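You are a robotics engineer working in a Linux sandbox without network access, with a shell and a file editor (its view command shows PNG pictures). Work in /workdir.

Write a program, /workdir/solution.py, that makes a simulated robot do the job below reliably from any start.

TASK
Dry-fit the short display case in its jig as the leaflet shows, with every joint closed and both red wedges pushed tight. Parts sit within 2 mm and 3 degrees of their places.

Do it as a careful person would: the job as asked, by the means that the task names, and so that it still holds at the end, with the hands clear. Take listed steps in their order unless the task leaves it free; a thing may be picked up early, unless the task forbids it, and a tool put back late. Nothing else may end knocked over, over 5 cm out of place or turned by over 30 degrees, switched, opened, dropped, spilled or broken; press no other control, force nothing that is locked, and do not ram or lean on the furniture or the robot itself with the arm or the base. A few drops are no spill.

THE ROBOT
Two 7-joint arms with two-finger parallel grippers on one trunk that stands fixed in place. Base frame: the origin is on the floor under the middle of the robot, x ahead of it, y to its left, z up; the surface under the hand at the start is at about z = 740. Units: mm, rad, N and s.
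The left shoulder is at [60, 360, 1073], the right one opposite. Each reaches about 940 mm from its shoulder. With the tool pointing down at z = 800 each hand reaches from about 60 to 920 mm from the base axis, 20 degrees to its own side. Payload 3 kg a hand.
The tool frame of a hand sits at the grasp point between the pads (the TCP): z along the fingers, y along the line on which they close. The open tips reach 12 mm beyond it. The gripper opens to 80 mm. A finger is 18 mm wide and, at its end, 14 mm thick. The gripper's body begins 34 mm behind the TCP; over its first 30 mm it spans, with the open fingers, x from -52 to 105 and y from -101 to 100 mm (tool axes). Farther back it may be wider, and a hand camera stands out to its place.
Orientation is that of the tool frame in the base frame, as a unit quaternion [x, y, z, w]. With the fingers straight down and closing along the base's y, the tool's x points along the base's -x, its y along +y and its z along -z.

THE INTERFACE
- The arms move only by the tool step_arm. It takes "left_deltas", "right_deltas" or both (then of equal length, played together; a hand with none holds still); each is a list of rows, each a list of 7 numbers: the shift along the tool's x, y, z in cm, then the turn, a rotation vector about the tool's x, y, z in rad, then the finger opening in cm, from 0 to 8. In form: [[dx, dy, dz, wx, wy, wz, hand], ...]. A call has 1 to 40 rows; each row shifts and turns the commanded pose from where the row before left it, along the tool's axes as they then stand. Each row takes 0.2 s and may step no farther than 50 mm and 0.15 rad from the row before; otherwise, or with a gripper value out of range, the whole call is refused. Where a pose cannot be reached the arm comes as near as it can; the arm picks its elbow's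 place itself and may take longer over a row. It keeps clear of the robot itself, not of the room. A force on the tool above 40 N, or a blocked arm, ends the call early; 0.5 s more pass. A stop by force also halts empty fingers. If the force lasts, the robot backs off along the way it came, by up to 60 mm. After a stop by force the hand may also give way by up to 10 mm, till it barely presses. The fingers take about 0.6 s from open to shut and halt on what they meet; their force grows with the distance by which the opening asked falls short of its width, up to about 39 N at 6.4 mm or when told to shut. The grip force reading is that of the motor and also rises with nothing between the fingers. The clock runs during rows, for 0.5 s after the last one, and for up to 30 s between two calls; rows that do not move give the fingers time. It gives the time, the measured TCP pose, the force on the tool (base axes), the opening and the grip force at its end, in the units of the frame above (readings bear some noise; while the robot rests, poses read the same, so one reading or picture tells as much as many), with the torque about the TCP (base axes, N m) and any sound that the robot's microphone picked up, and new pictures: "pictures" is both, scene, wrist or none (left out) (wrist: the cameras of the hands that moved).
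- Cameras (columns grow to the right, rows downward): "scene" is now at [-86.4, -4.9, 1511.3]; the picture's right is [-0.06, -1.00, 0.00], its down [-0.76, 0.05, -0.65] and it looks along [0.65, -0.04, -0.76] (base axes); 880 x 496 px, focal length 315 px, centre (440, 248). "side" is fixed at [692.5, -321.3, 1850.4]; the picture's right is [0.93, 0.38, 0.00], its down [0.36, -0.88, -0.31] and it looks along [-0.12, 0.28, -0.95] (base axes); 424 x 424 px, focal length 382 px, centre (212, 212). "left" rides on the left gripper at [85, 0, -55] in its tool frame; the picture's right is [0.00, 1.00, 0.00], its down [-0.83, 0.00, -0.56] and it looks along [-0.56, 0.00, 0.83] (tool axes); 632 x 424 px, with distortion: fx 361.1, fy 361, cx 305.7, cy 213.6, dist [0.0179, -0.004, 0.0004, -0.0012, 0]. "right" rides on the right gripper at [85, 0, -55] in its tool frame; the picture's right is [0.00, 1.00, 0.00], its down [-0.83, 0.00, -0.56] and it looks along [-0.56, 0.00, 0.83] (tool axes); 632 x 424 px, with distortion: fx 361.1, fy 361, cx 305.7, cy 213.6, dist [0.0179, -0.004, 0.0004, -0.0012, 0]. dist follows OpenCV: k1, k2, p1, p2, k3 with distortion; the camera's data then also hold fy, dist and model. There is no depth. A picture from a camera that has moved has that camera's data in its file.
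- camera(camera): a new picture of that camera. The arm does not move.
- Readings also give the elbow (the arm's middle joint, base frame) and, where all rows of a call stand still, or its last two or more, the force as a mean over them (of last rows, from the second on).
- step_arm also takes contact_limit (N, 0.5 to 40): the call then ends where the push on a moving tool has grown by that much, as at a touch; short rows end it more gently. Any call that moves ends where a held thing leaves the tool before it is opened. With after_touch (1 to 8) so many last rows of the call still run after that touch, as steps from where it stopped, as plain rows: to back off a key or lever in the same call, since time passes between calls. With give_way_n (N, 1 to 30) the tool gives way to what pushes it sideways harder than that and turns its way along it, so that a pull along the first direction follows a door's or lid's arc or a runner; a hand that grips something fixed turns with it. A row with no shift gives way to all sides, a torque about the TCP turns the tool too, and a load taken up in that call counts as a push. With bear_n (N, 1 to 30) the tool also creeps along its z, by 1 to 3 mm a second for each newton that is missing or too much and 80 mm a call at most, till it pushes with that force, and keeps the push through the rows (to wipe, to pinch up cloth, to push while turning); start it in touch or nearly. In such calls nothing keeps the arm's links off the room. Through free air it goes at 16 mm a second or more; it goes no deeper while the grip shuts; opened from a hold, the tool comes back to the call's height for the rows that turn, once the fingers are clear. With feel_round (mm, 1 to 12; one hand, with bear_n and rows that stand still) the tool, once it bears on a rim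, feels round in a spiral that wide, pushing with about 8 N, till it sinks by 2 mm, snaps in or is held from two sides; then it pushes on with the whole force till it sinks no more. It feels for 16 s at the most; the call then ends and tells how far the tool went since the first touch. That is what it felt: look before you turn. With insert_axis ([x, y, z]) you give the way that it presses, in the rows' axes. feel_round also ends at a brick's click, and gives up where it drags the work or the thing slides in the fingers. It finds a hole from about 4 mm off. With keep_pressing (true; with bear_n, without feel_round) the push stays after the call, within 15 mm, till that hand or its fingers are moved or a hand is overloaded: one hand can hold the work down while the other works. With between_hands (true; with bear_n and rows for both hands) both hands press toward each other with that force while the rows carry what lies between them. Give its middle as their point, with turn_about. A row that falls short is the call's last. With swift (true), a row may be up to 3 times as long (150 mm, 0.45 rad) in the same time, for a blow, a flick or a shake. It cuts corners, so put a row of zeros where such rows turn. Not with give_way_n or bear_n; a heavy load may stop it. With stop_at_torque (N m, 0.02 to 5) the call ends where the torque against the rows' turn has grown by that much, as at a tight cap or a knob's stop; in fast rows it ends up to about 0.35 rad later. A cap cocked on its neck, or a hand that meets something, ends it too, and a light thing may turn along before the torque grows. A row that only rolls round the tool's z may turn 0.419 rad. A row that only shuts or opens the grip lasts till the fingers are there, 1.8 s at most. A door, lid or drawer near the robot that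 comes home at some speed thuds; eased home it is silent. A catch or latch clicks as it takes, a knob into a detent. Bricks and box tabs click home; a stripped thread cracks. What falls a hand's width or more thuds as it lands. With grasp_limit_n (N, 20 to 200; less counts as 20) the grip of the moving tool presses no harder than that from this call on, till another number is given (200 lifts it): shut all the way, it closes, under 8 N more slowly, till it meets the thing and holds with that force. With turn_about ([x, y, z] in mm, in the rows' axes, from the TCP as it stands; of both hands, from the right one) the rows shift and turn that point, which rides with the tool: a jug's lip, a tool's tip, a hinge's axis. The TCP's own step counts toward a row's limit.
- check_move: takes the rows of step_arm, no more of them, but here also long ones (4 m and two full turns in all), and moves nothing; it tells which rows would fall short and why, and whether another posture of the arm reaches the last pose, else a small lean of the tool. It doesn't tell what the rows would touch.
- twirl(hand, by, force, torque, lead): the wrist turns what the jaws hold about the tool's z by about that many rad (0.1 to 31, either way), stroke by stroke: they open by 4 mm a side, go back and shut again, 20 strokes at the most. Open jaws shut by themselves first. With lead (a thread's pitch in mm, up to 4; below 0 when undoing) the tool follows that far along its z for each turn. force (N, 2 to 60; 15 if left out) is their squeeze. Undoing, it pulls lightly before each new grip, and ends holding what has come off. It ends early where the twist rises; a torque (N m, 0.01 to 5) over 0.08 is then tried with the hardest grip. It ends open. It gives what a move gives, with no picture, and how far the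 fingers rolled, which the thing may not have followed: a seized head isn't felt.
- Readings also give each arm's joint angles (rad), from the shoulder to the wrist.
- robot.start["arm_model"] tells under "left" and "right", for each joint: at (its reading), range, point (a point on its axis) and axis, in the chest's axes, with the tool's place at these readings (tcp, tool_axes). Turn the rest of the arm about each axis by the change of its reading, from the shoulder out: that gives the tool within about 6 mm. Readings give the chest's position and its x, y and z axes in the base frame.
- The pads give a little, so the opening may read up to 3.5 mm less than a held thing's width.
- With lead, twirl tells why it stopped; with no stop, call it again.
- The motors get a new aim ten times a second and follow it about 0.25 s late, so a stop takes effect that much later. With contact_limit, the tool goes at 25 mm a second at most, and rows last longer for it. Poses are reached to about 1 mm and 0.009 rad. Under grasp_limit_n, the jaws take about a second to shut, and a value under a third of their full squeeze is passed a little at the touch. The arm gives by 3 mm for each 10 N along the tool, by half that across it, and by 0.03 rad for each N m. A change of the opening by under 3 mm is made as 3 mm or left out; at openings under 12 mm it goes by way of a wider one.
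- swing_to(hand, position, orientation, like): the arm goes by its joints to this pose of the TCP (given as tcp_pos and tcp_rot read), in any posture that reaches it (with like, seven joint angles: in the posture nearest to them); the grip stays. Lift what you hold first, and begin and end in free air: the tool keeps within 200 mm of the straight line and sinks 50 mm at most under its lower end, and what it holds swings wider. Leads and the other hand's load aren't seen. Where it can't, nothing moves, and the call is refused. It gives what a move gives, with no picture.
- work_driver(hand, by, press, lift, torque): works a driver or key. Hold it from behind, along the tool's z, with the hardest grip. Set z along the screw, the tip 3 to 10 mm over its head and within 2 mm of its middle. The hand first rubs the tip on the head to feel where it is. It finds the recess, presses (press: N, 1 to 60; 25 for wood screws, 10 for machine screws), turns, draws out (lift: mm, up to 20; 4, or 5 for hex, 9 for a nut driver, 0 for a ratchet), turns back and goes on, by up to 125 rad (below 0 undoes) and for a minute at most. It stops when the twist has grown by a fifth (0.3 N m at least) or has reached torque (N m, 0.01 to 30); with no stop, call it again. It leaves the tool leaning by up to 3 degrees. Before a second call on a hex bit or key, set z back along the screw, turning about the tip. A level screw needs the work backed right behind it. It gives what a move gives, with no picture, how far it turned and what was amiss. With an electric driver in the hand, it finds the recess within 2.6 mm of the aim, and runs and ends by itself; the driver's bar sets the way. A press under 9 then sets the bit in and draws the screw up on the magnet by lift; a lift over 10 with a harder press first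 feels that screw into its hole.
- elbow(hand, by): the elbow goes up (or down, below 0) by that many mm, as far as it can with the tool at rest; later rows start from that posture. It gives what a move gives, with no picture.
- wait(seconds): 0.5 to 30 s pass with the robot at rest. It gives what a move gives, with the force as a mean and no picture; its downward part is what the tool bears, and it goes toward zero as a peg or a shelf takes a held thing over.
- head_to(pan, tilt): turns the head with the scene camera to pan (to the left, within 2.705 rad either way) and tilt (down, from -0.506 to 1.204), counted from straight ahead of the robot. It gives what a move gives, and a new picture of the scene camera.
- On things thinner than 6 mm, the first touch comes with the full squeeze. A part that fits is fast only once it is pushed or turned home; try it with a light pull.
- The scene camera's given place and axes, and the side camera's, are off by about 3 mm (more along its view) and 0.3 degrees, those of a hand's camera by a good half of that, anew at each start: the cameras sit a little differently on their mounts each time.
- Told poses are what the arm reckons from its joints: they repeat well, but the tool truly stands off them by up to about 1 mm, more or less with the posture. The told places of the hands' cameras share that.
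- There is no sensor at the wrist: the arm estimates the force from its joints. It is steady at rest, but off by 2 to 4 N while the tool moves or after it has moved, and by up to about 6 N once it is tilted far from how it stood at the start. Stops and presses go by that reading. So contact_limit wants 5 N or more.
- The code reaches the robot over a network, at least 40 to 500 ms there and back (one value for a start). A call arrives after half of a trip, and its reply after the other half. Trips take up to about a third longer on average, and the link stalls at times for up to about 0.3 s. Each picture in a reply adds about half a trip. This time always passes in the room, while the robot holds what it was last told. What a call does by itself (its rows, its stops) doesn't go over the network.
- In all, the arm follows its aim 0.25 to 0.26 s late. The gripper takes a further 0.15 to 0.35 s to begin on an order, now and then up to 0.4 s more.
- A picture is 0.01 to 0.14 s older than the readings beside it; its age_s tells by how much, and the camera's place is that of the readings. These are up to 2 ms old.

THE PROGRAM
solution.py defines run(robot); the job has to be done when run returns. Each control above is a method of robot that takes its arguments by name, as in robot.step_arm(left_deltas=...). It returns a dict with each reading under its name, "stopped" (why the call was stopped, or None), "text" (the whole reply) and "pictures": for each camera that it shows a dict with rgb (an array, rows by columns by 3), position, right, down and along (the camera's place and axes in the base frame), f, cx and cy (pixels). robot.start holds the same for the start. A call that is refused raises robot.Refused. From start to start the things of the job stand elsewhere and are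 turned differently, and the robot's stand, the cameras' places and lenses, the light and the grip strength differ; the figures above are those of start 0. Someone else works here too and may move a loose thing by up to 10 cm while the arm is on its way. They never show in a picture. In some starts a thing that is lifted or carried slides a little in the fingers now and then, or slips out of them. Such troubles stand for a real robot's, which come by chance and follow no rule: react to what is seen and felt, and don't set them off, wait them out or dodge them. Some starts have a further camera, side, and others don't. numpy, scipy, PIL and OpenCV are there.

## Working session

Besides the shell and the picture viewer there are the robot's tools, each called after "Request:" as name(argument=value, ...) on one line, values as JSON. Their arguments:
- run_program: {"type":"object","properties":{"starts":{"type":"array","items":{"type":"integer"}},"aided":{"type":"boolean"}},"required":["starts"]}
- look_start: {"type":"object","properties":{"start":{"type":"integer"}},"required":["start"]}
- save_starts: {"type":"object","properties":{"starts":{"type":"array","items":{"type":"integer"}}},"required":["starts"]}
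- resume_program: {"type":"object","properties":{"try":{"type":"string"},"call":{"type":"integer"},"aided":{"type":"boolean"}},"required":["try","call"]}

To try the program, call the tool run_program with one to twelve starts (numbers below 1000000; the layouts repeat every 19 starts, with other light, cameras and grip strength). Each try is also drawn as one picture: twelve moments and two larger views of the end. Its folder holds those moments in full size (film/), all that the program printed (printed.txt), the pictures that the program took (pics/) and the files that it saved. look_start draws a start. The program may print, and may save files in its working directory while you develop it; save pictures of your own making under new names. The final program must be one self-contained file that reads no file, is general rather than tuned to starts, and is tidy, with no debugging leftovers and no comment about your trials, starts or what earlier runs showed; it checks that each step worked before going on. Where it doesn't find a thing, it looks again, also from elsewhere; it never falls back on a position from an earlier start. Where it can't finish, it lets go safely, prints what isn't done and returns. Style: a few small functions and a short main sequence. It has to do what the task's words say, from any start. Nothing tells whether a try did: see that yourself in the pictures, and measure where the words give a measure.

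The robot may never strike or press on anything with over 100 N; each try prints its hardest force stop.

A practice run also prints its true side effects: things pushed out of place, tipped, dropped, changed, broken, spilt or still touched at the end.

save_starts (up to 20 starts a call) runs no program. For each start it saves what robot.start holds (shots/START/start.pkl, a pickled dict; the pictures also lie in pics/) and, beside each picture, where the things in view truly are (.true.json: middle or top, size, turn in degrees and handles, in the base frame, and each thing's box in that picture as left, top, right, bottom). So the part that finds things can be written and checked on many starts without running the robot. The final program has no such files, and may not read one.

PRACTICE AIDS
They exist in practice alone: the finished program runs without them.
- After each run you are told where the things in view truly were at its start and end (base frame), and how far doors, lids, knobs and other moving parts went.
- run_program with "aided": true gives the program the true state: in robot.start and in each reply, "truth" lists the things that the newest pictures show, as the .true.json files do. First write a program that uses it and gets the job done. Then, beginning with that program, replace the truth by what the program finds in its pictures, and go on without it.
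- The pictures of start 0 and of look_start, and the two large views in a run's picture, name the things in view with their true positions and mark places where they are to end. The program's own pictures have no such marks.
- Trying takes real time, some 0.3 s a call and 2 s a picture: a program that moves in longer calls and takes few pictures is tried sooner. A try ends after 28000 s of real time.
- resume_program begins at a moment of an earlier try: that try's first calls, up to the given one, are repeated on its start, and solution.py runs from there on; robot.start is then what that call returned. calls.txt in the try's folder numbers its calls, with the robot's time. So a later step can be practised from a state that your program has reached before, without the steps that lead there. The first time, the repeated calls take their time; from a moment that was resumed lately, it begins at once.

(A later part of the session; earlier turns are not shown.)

View /workdir/tmp/a.png

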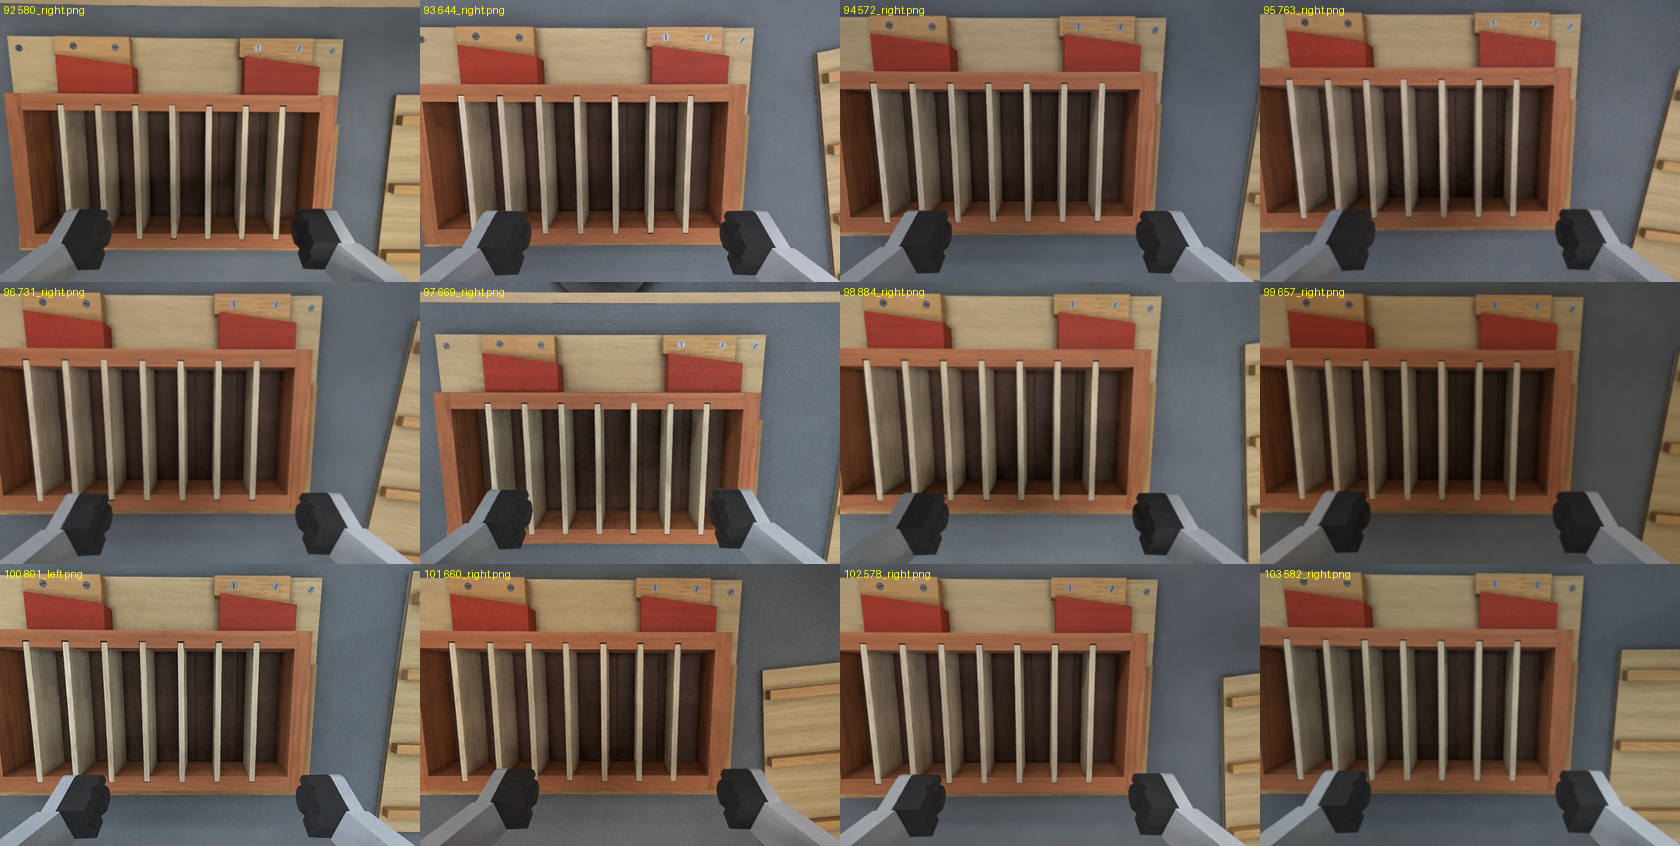

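```bash
cd /workdir && python tidy.py solution.py && sed -n 1,530p solution.py
```

```text
long push 26
unused def run
1906 lines
"""Dry-fit the short display case in its jig, in the order of the leaflet.

Lengths are in mm, angles in rad, and poses are 4 x 4 matrices in the base frame. Every part has
its length along its own x, is gripped across its y, and has its origin in the middle of its foot.
"""
from collections import Counter, defaultdict, namedtuple
from contextlib import suppress
from copy import copy
from functools import lru_cache
from itertools import chain, cycle, islice, permutations, product

import cv2
import numpy as np
from scipy import ndimage
from scipy.spatial.transform import Rotation

inv = np.linalg.inv
norm = np.linalg.norm
QUARTER = np.pi / 2


class Trouble(Exception):
    """A step did not work out."""


class Stuck(Trouble):
    """An arm cannot go on in the posture that it is in."""


# ---------------------------------------------------------------- poses and solids

def pose(x=0.0, y=0.0, z=0.0, yaw=0.0, pitch=0.0, roll=0.0):
    matrix = np.eye(4)
    matrix[:3, :3] = Rotation.from_euler("xyz", [roll, pitch, yaw]).as_matrix()
    matrix[:3, 3] = x, y, z
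    return matrix


def from_twist(twist):
    matrix = pose(*twist[:3])
    matrix[:3, :3] = Rotation.from_rotvec(twist[3:]).as_matrix()
    return matrix


def to_twist(matrix):
    return np.r_[matrix[:3, 3], Rotation.from_matrix(matrix[:3, :3]).as_rotvec()]


def apply(matrix, points):
    return points @ matrix[:3, :3].T + matrix[:3, 3]


def yaw_of(matrix):
    return np.arctan2(-matrix[0, 1], matrix[1, 1])


def wrap(angle):
    return (angle + np.pi) % (2 * np.pi) - np.pi


FACES = np.array([(0, 3, 2, 1), (4, 5, 6, 7), (0, 1, 5, 4), (1, 2, 6, 5), (2, 3, 7, 6), (3, 0, 4, 7)])
EDGES = [(0, 1), (1, 2), (2, 3), (3, 0), (4, 5), (5, 6), (6, 7), (7, 4), (0, 4), (1, 5), (2, 6), (3, 7)]
QUADRANTS = np.float32([(-1, -1), (-1, 1), (1, -1), (1, 1)])


def prism(outline, low, high, order=(0, 1, 2)):
    """The eight corners of a four-sided prism; order deals its coordinates out to x, y and z."""
    return np.array([[*corner, level] for level in (low, high) for corner in outline], float)[:, order]


def box(x0, x1, y0, y1, z0, z1):
    return prism([(x0, y0), (x1, y0), (x1, y1), (x0, y1)], z0, z1)


def planes(solids):
    """Outward normals and offsets of the faces of convex solids."""
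    corners = solids[:, FACES]
    normals = np.cross(corners[:, :, 2] - corners[:, :, 0], corners[:, :, 3] - corners[:, :, 1])
    normals /= norm(normals, axis=-1, keepdims=True)
    middles = corners.mean(2)
    normals *= np.sign(((middles - solids.mean(1)[:, None]) * normals).sum(-1))[..., None]
    return normals, (normals * middles).sum(-1)


def clearance(points, solids):
    """For each point, about how far it lies outside the nearest solid."""
    normals, offsets = planes(solids)
    return (np.tensordot(points, normals, (1, 2)) - offsets).max(-1).min(-1)


def hidden(points, eye, solids):
    """Which points the solids hide from the eye."""
    normals, offsets = planes(solids)
    start = (np.tensordot(points, normals, (1, 2)) - offsets + 0.15).astype(np.float32)
    end = (normals @ eye - offsets + 0.15).astype(np.float32)
    crossing = start / np.where(start == end, 1e-6, start - end)
    enters = np.where(start > 0, np.where(end > 0, 2, crossing), 0).max(-1)
    leaves = np.where((start <= 0) & (end > 0), crossing, 1).min(-1)
    return (enters < leaves).any(-1)


class Shape:
    """A rigid shape made of convex solids, with points and directions sampled along its edges."""

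    def __init__(self, solids, spacing=1.2):
        self.solids = np.array(solids)
        self.low, self.high = self.solids.min((0, 1)), self.solids.max((0, 1))
        self.middle = (self.low + self.high) / 2
        points, directions = [], []
        for solid in self.solids:
            for a, b in EDGES:
                span = solid[b] - solid[a]
                count = max(2, int(norm(span) / spacing))
                points += [solid[a] + span * (k + 0.5) / count for k in range(count)]
                directions += [span / norm(span)] * count
        points, directions = np.array(points), np.array(directions)
        u = np.cross(directions, np.where(abs(directions[:, 2:]) > 0.7, [1, 0, 0], [0, 0, 1]))
        v = np.cross(directions, u)
        filled = sum(clearance(points + 0.15 * (a * u + b * v), self.solids) < 0
                     for a in (-1, 1) for b in (-1, 1))
        self.points, self.directions = points[filled % 2 == 1], directions[filled % 2 == 1]


# ---------------------------------------------------------------- the kit

HOUSINGS = 36.0 * np.arange(-3, 4)


def jig_solids():
    """Plate, far fence, left fence, pad and wedge blocks; the origin is under the case's middle."""
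    blocks = [prism([(-141.8, y - 39.8), (-122.2, y - 39.8), (-111.3, y + 39.8), (-141.8, y + 39.8)], 0, 13.7)
              for y in (110, -90)]
    return [box(-144.8, 99.2, -189.9, 189.9, -12, 0), box(80.6, 98.3, -179.8, 179.8, 0, 27.6),
            box(-49.6, 80.6, 160.6, 178.5, 0, 27.6), box(-57.8, 57.8, -140.7, 140.7, 0, 6)] + blocks


def side_solids():
    """A side, with its groove and its housings toward -y."""
    walls = np.r_[-144, np.add.outer(HOUSINGS, [-3.1, 3.1]).ravel(), 144].reshape(-1, 2)
    tails = [(-144, -160, 7.2, 4.8, 24.0, 21.5), (-144, -160, 30.4, 27.9, 47.0, 44.5),
             (144, 160, 7.2, 4.8, 47.0, 44.5)]
    return ([box(-144, 144, -1.6, 8, 0, 52), box(-144, 144, -8, 0, 0, 5.5)]
            + [box(a, b, -8, 0, 12, 52) for a, b in walls]
            + [prism([(root, a), (tip, b), (tip, c), (root, d)], -8, 8, (0, 2, 1))
               for root, tip, a, b, c, d in tails])


def end_solids():
    """An end piece, with its inner face, where the pins are widest, toward -y."""
    pins = [(0, 0, 4.5, 6.9), (22, 24.5, 27.5, 30), (45.1, 47.5, 52, 52)]
    return [box(-64, 64, -8, 8, 0, 52)] + [
        prism([(-8, a), (8, b), (8, c), (-8, d)], x0, x1, (2, 0, 1))
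        for x0, x1 in ((-80, -64), (64, 80)) for a, b, c, d in pins]


SHAPES = {
    "jig": Shape(jig_solids(), 1.6),
    "side": Shape(side_solids()),
    "end": Shape(end_solids()),
    "board": Shape([box(-69.5, 69.5, -23.7, 23.7, 0.3, 5.2)]),
    "wedge": Shape([prism([(-39.9, -9.7), (39.9, -20.7), (39.9, 20.9), (-39.9, 20.9)], 0, 23.9)]),
    "divider": Shape([box(-69.45, 69.45, -2.87, 2.87, 0, 39.8)]),
    "board rack": Shape([box(-160, 160, -108, 108, 0, 6)]
                        + [box(x - 5, x + 5, -105, 105, 6, 15) for x in (-131, -44, 44, 131)], 2),
    "divider rack": Shape([box(-65, 65, -106, 106, 0, 9)]
                          + [box(x - 5, x + 5, -103, 103, 9, 20) for x in (-47, 47)], 2),
    "leaflet": Shape([prism([(0, 6), (2, 6), (143, 273), (141, 273)], -210, 210, (0, 2, 1))], 2),
}
REVERSIBLE = ("board", "divider")

# In how many ways, end for end or upside down, a part can fill the same box and look different.
FLIPS = {"side": 4, "end": 2, "board": 1, "wedge": 4, "divider": 1}


class Body:
    """A thing of known shape. While a hand holds it, its pose counts from that hand's tool."""

    def __init__(self, kind, at, foreseen=False):
        self.kind, self.shape, self.pose = kind, SHAPES[kind], at
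        self.hand = self.way = self.tight = None
        self.fitted, self.foreseen = False, foreseen

    def solids(self):
        return apply(self.pose, self.shape.solids)


# ---------------------------------------------------------------- pictures

def camera_pose(picture):
    axes = np.column_stack([picture["right"], picture["down"], picture["along"]])
    return from_twist(np.r_[picture["position"], Rotation.from_matrix(axes).as_rotvec()])


def finger_solids(opening):
    """Both fingers in the tool frame."""
    half = opening / 2
    return np.array([solid * [1, side, 1] for side in (-1, 1) for solid in (
        box(-9.5, 9.5, half, half + 14.5, -8, 12),
        prism([(half + 1, -8), (half + 16, -5), (half + 28, -36), (half + 1, -36)], -11, 11, (2, 0, 1)))])


class Mount:
    """The pose of a hand's camera in the tool frame, as told and as found, and how it renders grey."""

    def __init__(self, told):
        self.told, self.pose = told, told.copy()
        self.grey = None


class View:
    """One picture of a hand's camera, with the pose that the tool had."""

    def __init__(self, picture, mount, opening, place):
        self.told = camera_pose(picture) @ inv(mount.told)
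        self.told[:3, 3] = place
        self.pose = self.told.copy()
        self.mount = mount
        self.lens = np.array([[picture["f"], 0, picture["cx"]], [0, picture.get("fy", picture["f"]), picture["cy"]],
                              [0, 0, 1]])
        rgb = np.asarray(picture["rgb"], np.float32)
        source = cv2.initUndistortRectifyMap(self.lens, np.array(picture.get("dist", [0.0] * 5)), None, self.lens,
                                             rgb.shape[1::-1], cv2.CV_32FC1)
        self.image = cv2.remap(cv2.GaussianBlur(rgb, (0, 0), 0.6), *source, cv2.INTER_CUBIC)
        self.free = (ndimage.binary_erosion(self.image.max(-1) > 0, iterations=5)
                     & ~self.covered(apply(inv(mount.pose), finger_solids(opening)), 4))

    def camera(self):
        return self.pose @ self.mount.pose

    def project(self, points):
        """Pixels of points given in the camera's frame."""
        return points[..., :2] / np.maximum(points[..., 2:], 1) * self.lens.diagonal()[:2] + self.lens[:2, 2]

    def covered(self, solids, rim):
        """The pixels that solids, given in the camera's frame, cover together with a rim."""
        mask = np.zeros(self.image.shape[:2], np.uint8)
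        for solid in solids:
            if solid[:, 2].min() > 20:
                cv2.fillConvexPoly(mask, cv2.convexHull(self.project(solid).round().astype(np.int32)), 1)
        return cv2.dilate(mask, np.ones((2 * rim + 1,) * 2, np.uint8)) > 0

    def shows(self, pixels):
        column, row = np.clip(pixels.round(), 0, np.array(self.free.shape[::-1]) - 1).astype(int).T
        return self.free[row, column]

    @staticmethod
    def sample(pixels, image):
        flat = pixels.reshape(len(pixels), -1, 2).astype(np.float32)
        values = cv2.remap(image, flat, None, cv2.INTER_CUBIC, borderMode=cv2.BORDER_REPLICATE)
        return values.reshape(*pixels.shape[:-1], -1)

    def placed(self, body):
        """The pose of a body in the camera's frame."""
        return inv(self.mount.pose if body.hand else self.camera()) @ body.pose

    def visible(self, body, bodies):
        """The numbers of a body's edge points that the picture shows; fewer of them where it is far."""
        local = apply(self.placed(body), body.shape.points)
        stride = (local[:, 2] / 60).round().clip(1, 4)
        seen = np.flatnonzero((np.arange(len(local)) % stride == 0) & (local[:, 2] > 20)
                              & self.shows(self.project(local)))
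        for other in bodies:
            solids = apply(self.placed(other), other.shape.solids)
            outline, pixels = self.project(solids.reshape(-1, 3)), self.project(local[seen])
            behind = ((pixels > outline.min(0)) & (pixels < outline.max(0))).all(1) | (solids[..., 2].min() < 20)
            if behind.any():
                behind[behind] = hidden(local[seen[behind]], np.zeros(3), solids)
                seen = seen[~behind]
        return seen

    def edges(self, body, seen, reach):
        """For the seen edge points: the way across them, how far off the picture's edge is, and how strong.

        The offset counts in pixels, or in steps of 0.45 mm where the body is so near that these are longer.
        """
        at = self.placed(body)
        points = apply(at, body.shape.points[seen])
        pixels = self.project(points)
        along = self.project(points + body.shape.directions[seen] @ at[:3, :3].T) - pixels
        along /= np.maximum(norm(along, axis=1, keepdims=True), 1e-6)
        across = along[:, ::-1] * [1, -1] * np.maximum(0.45 * self.lens[0, 0] / points[:, 2:], 1)
        steps = np.arange(-reach - 1, reach + 1.01, 0.5)
        strips = (pixels[:, None, None] + steps[:, None, None] * across[:, None, None]
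                  + np.arange(-2, 3)[:, None] * along[:, None, None])
        profile = np.log(self.sample(strips, self.image).mean(2).clip(0) + 25)
        slope = norm(profile[:, 2:] - profile[:, :-2], axis=-1)
        before, here, after = slope[:, :-2], slope[:, 1:-1], slope[:, 2:]
        merit = ((here >= before) & (here >= after)) * np.minimum(here, 0.15)
        best = np.arange(len(points)), (merit * np.exp(-0.5 * (steps[2:-2] / reach) ** 2)).argmax(1)
        bend = np.minimum(before[best] - 2 * here[best] + after[best], -1e-6)
        offset = steps[2:-2][best[1]] + np.clip(0.25 * (before[best] - after[best]) / bend, -0.25, 0.25)
        return across / (across ** 2).sum(1, keepdims=True).clip(1), offset, merit[best] / 0.15


def edge_terms(view, body, seen, reach):
    """Weighted pixel errors of a body's edges, and how they change with each pose they rest on."""
    across, offset, strength = view.edges(body, seen, reach)
    weight = np.sqrt(0.5 * strength * (strength > 0.3) / (1 + (3 * offset / reach) ** 2) ** 2)
    local = apply(view.placed(body), body.shape.points[seen])
    depth = local[:, 2:]
    pull = np.c_[across, -(across * local[:, :2]).sum(1, keepdims=True) / depth] * view.lens[0, 0] / depth
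    links = {body: (inv(view.placed(body)), 1), view.mount: (np.eye(4), -1)}
    if not body.hand:
        links[view] = (view.mount.pose, -1)
    slopes = {}
    for owner, (frame, sign) in links.items():
        force = pull @ frame[:3, :3].T
        slopes[owner] = sign * weight[:, None] * np.c_[force, np.cross(apply(frame, local), force)]
    return weight * offset, slopes


def fit(views, used, bodies, slack, reaches, expected=()):
    """Move the poses named in slack till the used bodies lie on the edges seen.

    Each has its spread round where it is at first, or round the pose that expected gives for it.
    """
    owners = list(slack)
    first = [dict(expected).get(owner, owner.pose) for owner in owners]
    firmness = 1 / np.concatenate([slack[owner] for owner in owners]) ** 2
    for stage, reach in enumerate(reaches):
        if stage % 3 == 0:
            pairs = [(view, body, view.visible(body, bodies)) for view in views for body in used]
        moved = np.concatenate([to_twist(inv(at) @ owner.pose) for at, owner in zip(first, owners)])
        normal, right = np.diag(firmness), -firmness * moved
        for view, body, seen in pairs:
            if len(seen) > 3:
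                errors, slopes = edge_terms(view, body, seen, reach)
                rows = np.hstack([slopes.get(owner, np.zeros((len(errors), 6))) for owner in owners])
                normal, right = normal + rows.T @ rows, right + rows.T @ errors
        for owner, step in zip(owners, np.linalg.solve(normal, right).reshape(-1, 6)):
            owner.pose = owner.pose @ from_twist(step)


def spread(xy, z, tilt, yaw):
    return np.array([xy, xy, z, tilt, tilt, yaw])


def matches(views, body, bodies):
    """For each edge point of a body that a view should show: whether it does."""
    hits = [np.zeros(0, bool)]
    for view in views:
        seen = view.visible(body, bodies)
        if len(seen):
            _, offset, strength = view.edges(body, seen, 2)
            hits.append((abs(offset) < 1) & (strength > 0.3))
    return np.concatenate(hits)


def support(hits):
    return hits.mean() if len(hits) > 15 else 0.0


# ---------------------------------------------------------------- finding things

TABLE = 740.0
NEAR_RIGHT, FAR_LEFT = np.array([280, -650]), np.array([1080, 850])
BENCH = box(-165, 420, -600, 600, -40, -12)
CELL = 2.0
SEATED, LEVEL, ASKEW = spread(3, 0.5, 0.005, 0.02), spread(6, 0.7, 0.004, 0.1), spread(6, 6, 0.15, 0.1)

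# A tint is red over green, green over blue and brightness, against the table's grey, with their leeways.
CHERRY = (0.47, 0.38, 0.13), (0.13, 0.15, 0.45)
WALNUT = (0.30, 0.19, -0.37), (0.13, 0.14, 0.45)
MAPLE = (0.09, 0.17, 0.65), (0.11, 0.11, 0.3)
RED = (0.96, 0.29, -0.26), (0.3, 0.25, 0.6)
GREY = (0.05, 0.10, 0.25), (0.12, 0.14, 0.6)
WHITE = (0.02, 0.03, 0.65), (0.12, 0.14, 0.42)

# The top face looked for: its tint and size, its height over the thing's foot, and that foot's over the table.
Look = namedtuple("Look", "count tint size top foot")
LOOKS = {
    "jig": Look(1, GREY, (116, 282), 6, 12),
    "side": Look(2, CHERRY, (320, 16), 52, 0),
    "end": Look(2, CHERRY, (160, 16), 52, 0),
    "board": Look(6, WALNUT, (139, 47), 5.2, 16),
    "wedge": Look(2, RED, (80, 40), 24, 0),
    "divider": Look(7, MAPLE, (139, 6), 39.8, 9),
}


def tints(view):
    red, green, blue = cv2.split(np.log(view.image.clip(2) / view.mount.grey))
    return cv2.merge([red - green, green - blue, (red + green + blue) / 3])


def tinted(view, tint):
    """For each pixel, from 0 to 1: how well it has this tint."""
    wanted, leeway = np.float32(tint)
    return 1 / (1 + (((tints(view) - wanted) / leeway) ** 2).sum(-1) ** 2)


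def level_map(views, tint, corner):
    """How well a level plane over the table has a tint in the views, with rows along x and columns along y."""
    shape = tuple(int(length / CELL) for length in FAR_LEFT - NEAR_RIGHT)
    total, count = np.zeros((2, *shape), np.float32)
    for view in views:
        warp = view.lens @ (inv(view.camera()) @ pose(*corner))[:3, [1, 0, 3]] * [CELL, CELL, 1]
        like, shown = (cv2.warpPerspective(np.float32(image), warp, shape[::-1], flags=cv2.WARP_INVERSE_MAP | 1)
                       for image in (tinted(view, tint), view.free))
        depth = np.add.outer(warp[2, 1] * np.arange(shape[0]), warp[2, 0] * np.arange(shape[1])) + warp[2, 2]
        weight = shown * (depth > 50) * (300 / depth.clip(50)) ** 3
        total += weight * like
        count += weight
    return total / np.maximum(count, 1e-6)


def template(size, yaw):
    """Weights that sum to one over a turned rectangle and to minus one over a rim round it."""
    half = np.ceil((norm(size) / 2 + 14) / CELL)
    x, y = np.mgrid[-half:half + 1, -half:half + 1] * CELL
    gap = np.maximum(abs(x * np.cos(yaw) + y * np.sin(yaw)) - size[0] / 2,
                     abs(y * np.cos(yaw) - x * np.sin(yaw)) - size[1] / 2)
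    top, rim = gap < 0, (gap > 2) & (gap < 12)
    return np.float32(top / top.sum() - rim / rim.sum())


def candidates(views, look):
    """Poses at which such a thing seems to stand in its usual way, the likeliest first."""
    corner = np.r_[NEAR_RIGHT, TABLE + look.foot + look.top]
    like = level_map(views, look.tint, corner)
    yaws = np.radians(np.arange(-90, 90, 3))
    scores = np.array([cv2.filter2D(like, -1, template(look.size, yaw), borderType=cv2.BORDER_CONSTANT)
                       for yaw in yaws])
    best = scores.max(0)
    peaks = np.argwhere((best >= cv2.dilate(best, np.ones((15, 15)))) & (best > 0.2))
    for row, column in sorted(peaks, key=lambda peak: -best[tuple(peak)])[:look.count + 12]:
        yield pose(*corner + [CELL * row, CELL * column, -look.top], yaws[scores[:, row, column].argmax()])


def clearest(views, body, count):
    """The views that show the most of a body, in the most detail."""
    def worth(view):
        local = apply(view.placed(body), body.shape.points)
        return (view.shows(view.project(local)) / local[:, 2].clip(50) ** 2).sum()

    return sorted(views, key=worth, reverse=True)[:count]


def best_fit(views, body, poses, others, slack=LEVEL):
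    """Fit a body to the views from each of these poses and keep the best, the first if in doubt; gives its support."""
    results, others = [], [other for other in others if other is not body] + [body]
    for body.pose in poses:
        loose = [copy(view) for view in views]
        fit(loose, [body], others, {body: slack, **{view: spread(0.3, 0.3, 0.0005, 0.0005) for view in loose}},
            (7, 5, 4, 3, 2, 2))
        hits = matches(loose, body, others)
        results.append(((support(hits) - 0.3) * len(hits) - 2 * bool(results), support(hits), body.pose))
    _, score, body.pose = max(results, key=lambda result: result[0])
    return score


def nudges(sizes):
    """Small moves of a thing, once and twice these sizes along and about each of its axes."""
    return [np.eye(4)] + [from_twist(step * times) for step in np.diag(sizes) if step.any() for times in (-1, 1, -2, 2)]


def track(views, body, others, slack=LEVEL, sizes=(4, 2, 0, 0, 0, 0.04)):
    """Fit a body to the views from round where it is thought to be; gives its support."""
    for _ in range(2):
        score = best_fit(views, body, [body.pose @ nudge for nudge in nudges(sizes)], others, slack)
        if score > 0.8:
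            break
    return score


def overlap(body, other):
    """Whether a body's middle line runs through another body."""
    core = body.shape.middle + np.outer([-0.3, 0, 0.3], (body.shape.high - body.shape.low) * [1, 0, 0])
    return clearance(apply(body.pose, core), other.solids()).min() < 1


def find(views, kind, known, least=0.72):
    """The things of a kind that stand in their usual way, apart from the known bodies, with this support at least."""
    found, turns = [], (0,) if kind in REVERSIBLE else (0, np.pi)
    for at in candidates(views, LOOKS[kind]):
        body = Body(kind, at)
        near = clearest(views, body, 4)
        for shifts in ([(0, 0)], product((0, -5, 5), repeat=2)):
            if len(found) < LOOKS[kind].count and not any(overlap(Body(kind, at), other) for other in known + found):
                poses = [at @ pose(x, y, 0, turn) for (x, y), turn in product(shifts, turns)]
                score = best_fit(near, body, poses, known + found)
                if score > (0.85 if len(poses) <= 2 else least) and not any(overlap(body, other) for other in found):
                    found.append(body)
                if score < 0.3 or body in found:
                    break
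    return found


def rack_under(parts):
    """The rack in which these parts lie, side by side."""
    yaw = np.median([wrap(2 * yaw_of(part.pose)) / 2 for part in parts])
    return Body(parts[0].kind + " rack", pose(*np.mean([part.pose[:2, 3] for part in parts], 0), TABLE, yaw))


def calibrate(views, jig):
    """Find how the cameras sit on the hands, and the jig's exact place, from the views that show much of it."""
    jig.pose = pose(*jig.pose[:2, 3], TABLE + 12, yaw_of(jig.pose))
    locked = []
    for view in [view for view in views if len(view.visible(jig, [jig])) > 350]:
        seen = Body("jig", jig.pose)
        if track([view], seen, [], spread(5, 5, 0.005, 0.005), (4, 4, 0, 0, 0, 0)) > 0.5:
            view.pose = jig.pose @ inv(seen.pose) @ view.pose
            locked.append(view)
    slack = {jig: spread(5, 0.3, 0.0005, 0.03), **{view.mount: spread(2, 2, 0.004, 0.004) for view in locked},
             **{view: spread(0.4, 0.4, 0.0007, 0.0007) for view in locked}}
    fit(locked, [jig], [jig], slack, (3, 3, 3, 2, 2, 2), {view: view.told for view in locked})


def find_leaflet(views, jig):
    """The leaflet's pose behind the jig: white inside its foot and flanks, and not white outside."""
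    corners = SHAPES["leaflet"].solids[0]
    foot, up = (corners[0] + corners[4]) / 2, corners[3] - corners[0]
    border = ([(0, y, 0.02, 0) for y in np.linspace(-200, 200, 15)]
              + [(rise, 210 * side, 0, -6 * side) for rise in np.linspace(0.05, 0.65, 10) for side in (-1, 1)])
    pairs = np.array([[foot + (rise + sign * rise_in) * up + [0, y + sign * y_in, 0] for sign in (1, -1)]
                      for rise, y, rise_in, y_in in border])
    trials = [jig.pose @ pose(x, y, TABLE - jig.pose[2, 3], yaw) for x in range(110, 400, 6)
              for y in range(-150, 151, 6) for yaw in np.radians(range(-12, 13, 3))]
    points = np.array([apply(trial, pairs) for trial in trials], np.float32)
    score = 0
    for view in views:
        pixels = view.project(apply(np.float32(inv(view.camera())), points))
        white = view.sample(pixels, np.where(view.free, tinted(view, WHITE), np.nan))
        score += np.nansum(white[:, :, 0, 0] - white[:, :, 1, 0], 1)
    return Body("leaflet", trials[np.argmax(score)])


# ---------------------------------------------------------------- finding a part that has fallen

TINT_BINS, TINT_LOW, TINT_STEP = (64, 64, 14), np.array([-0.4, -0.5, -2.2]), np.array([0.03, 0.025, 0.25])
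```

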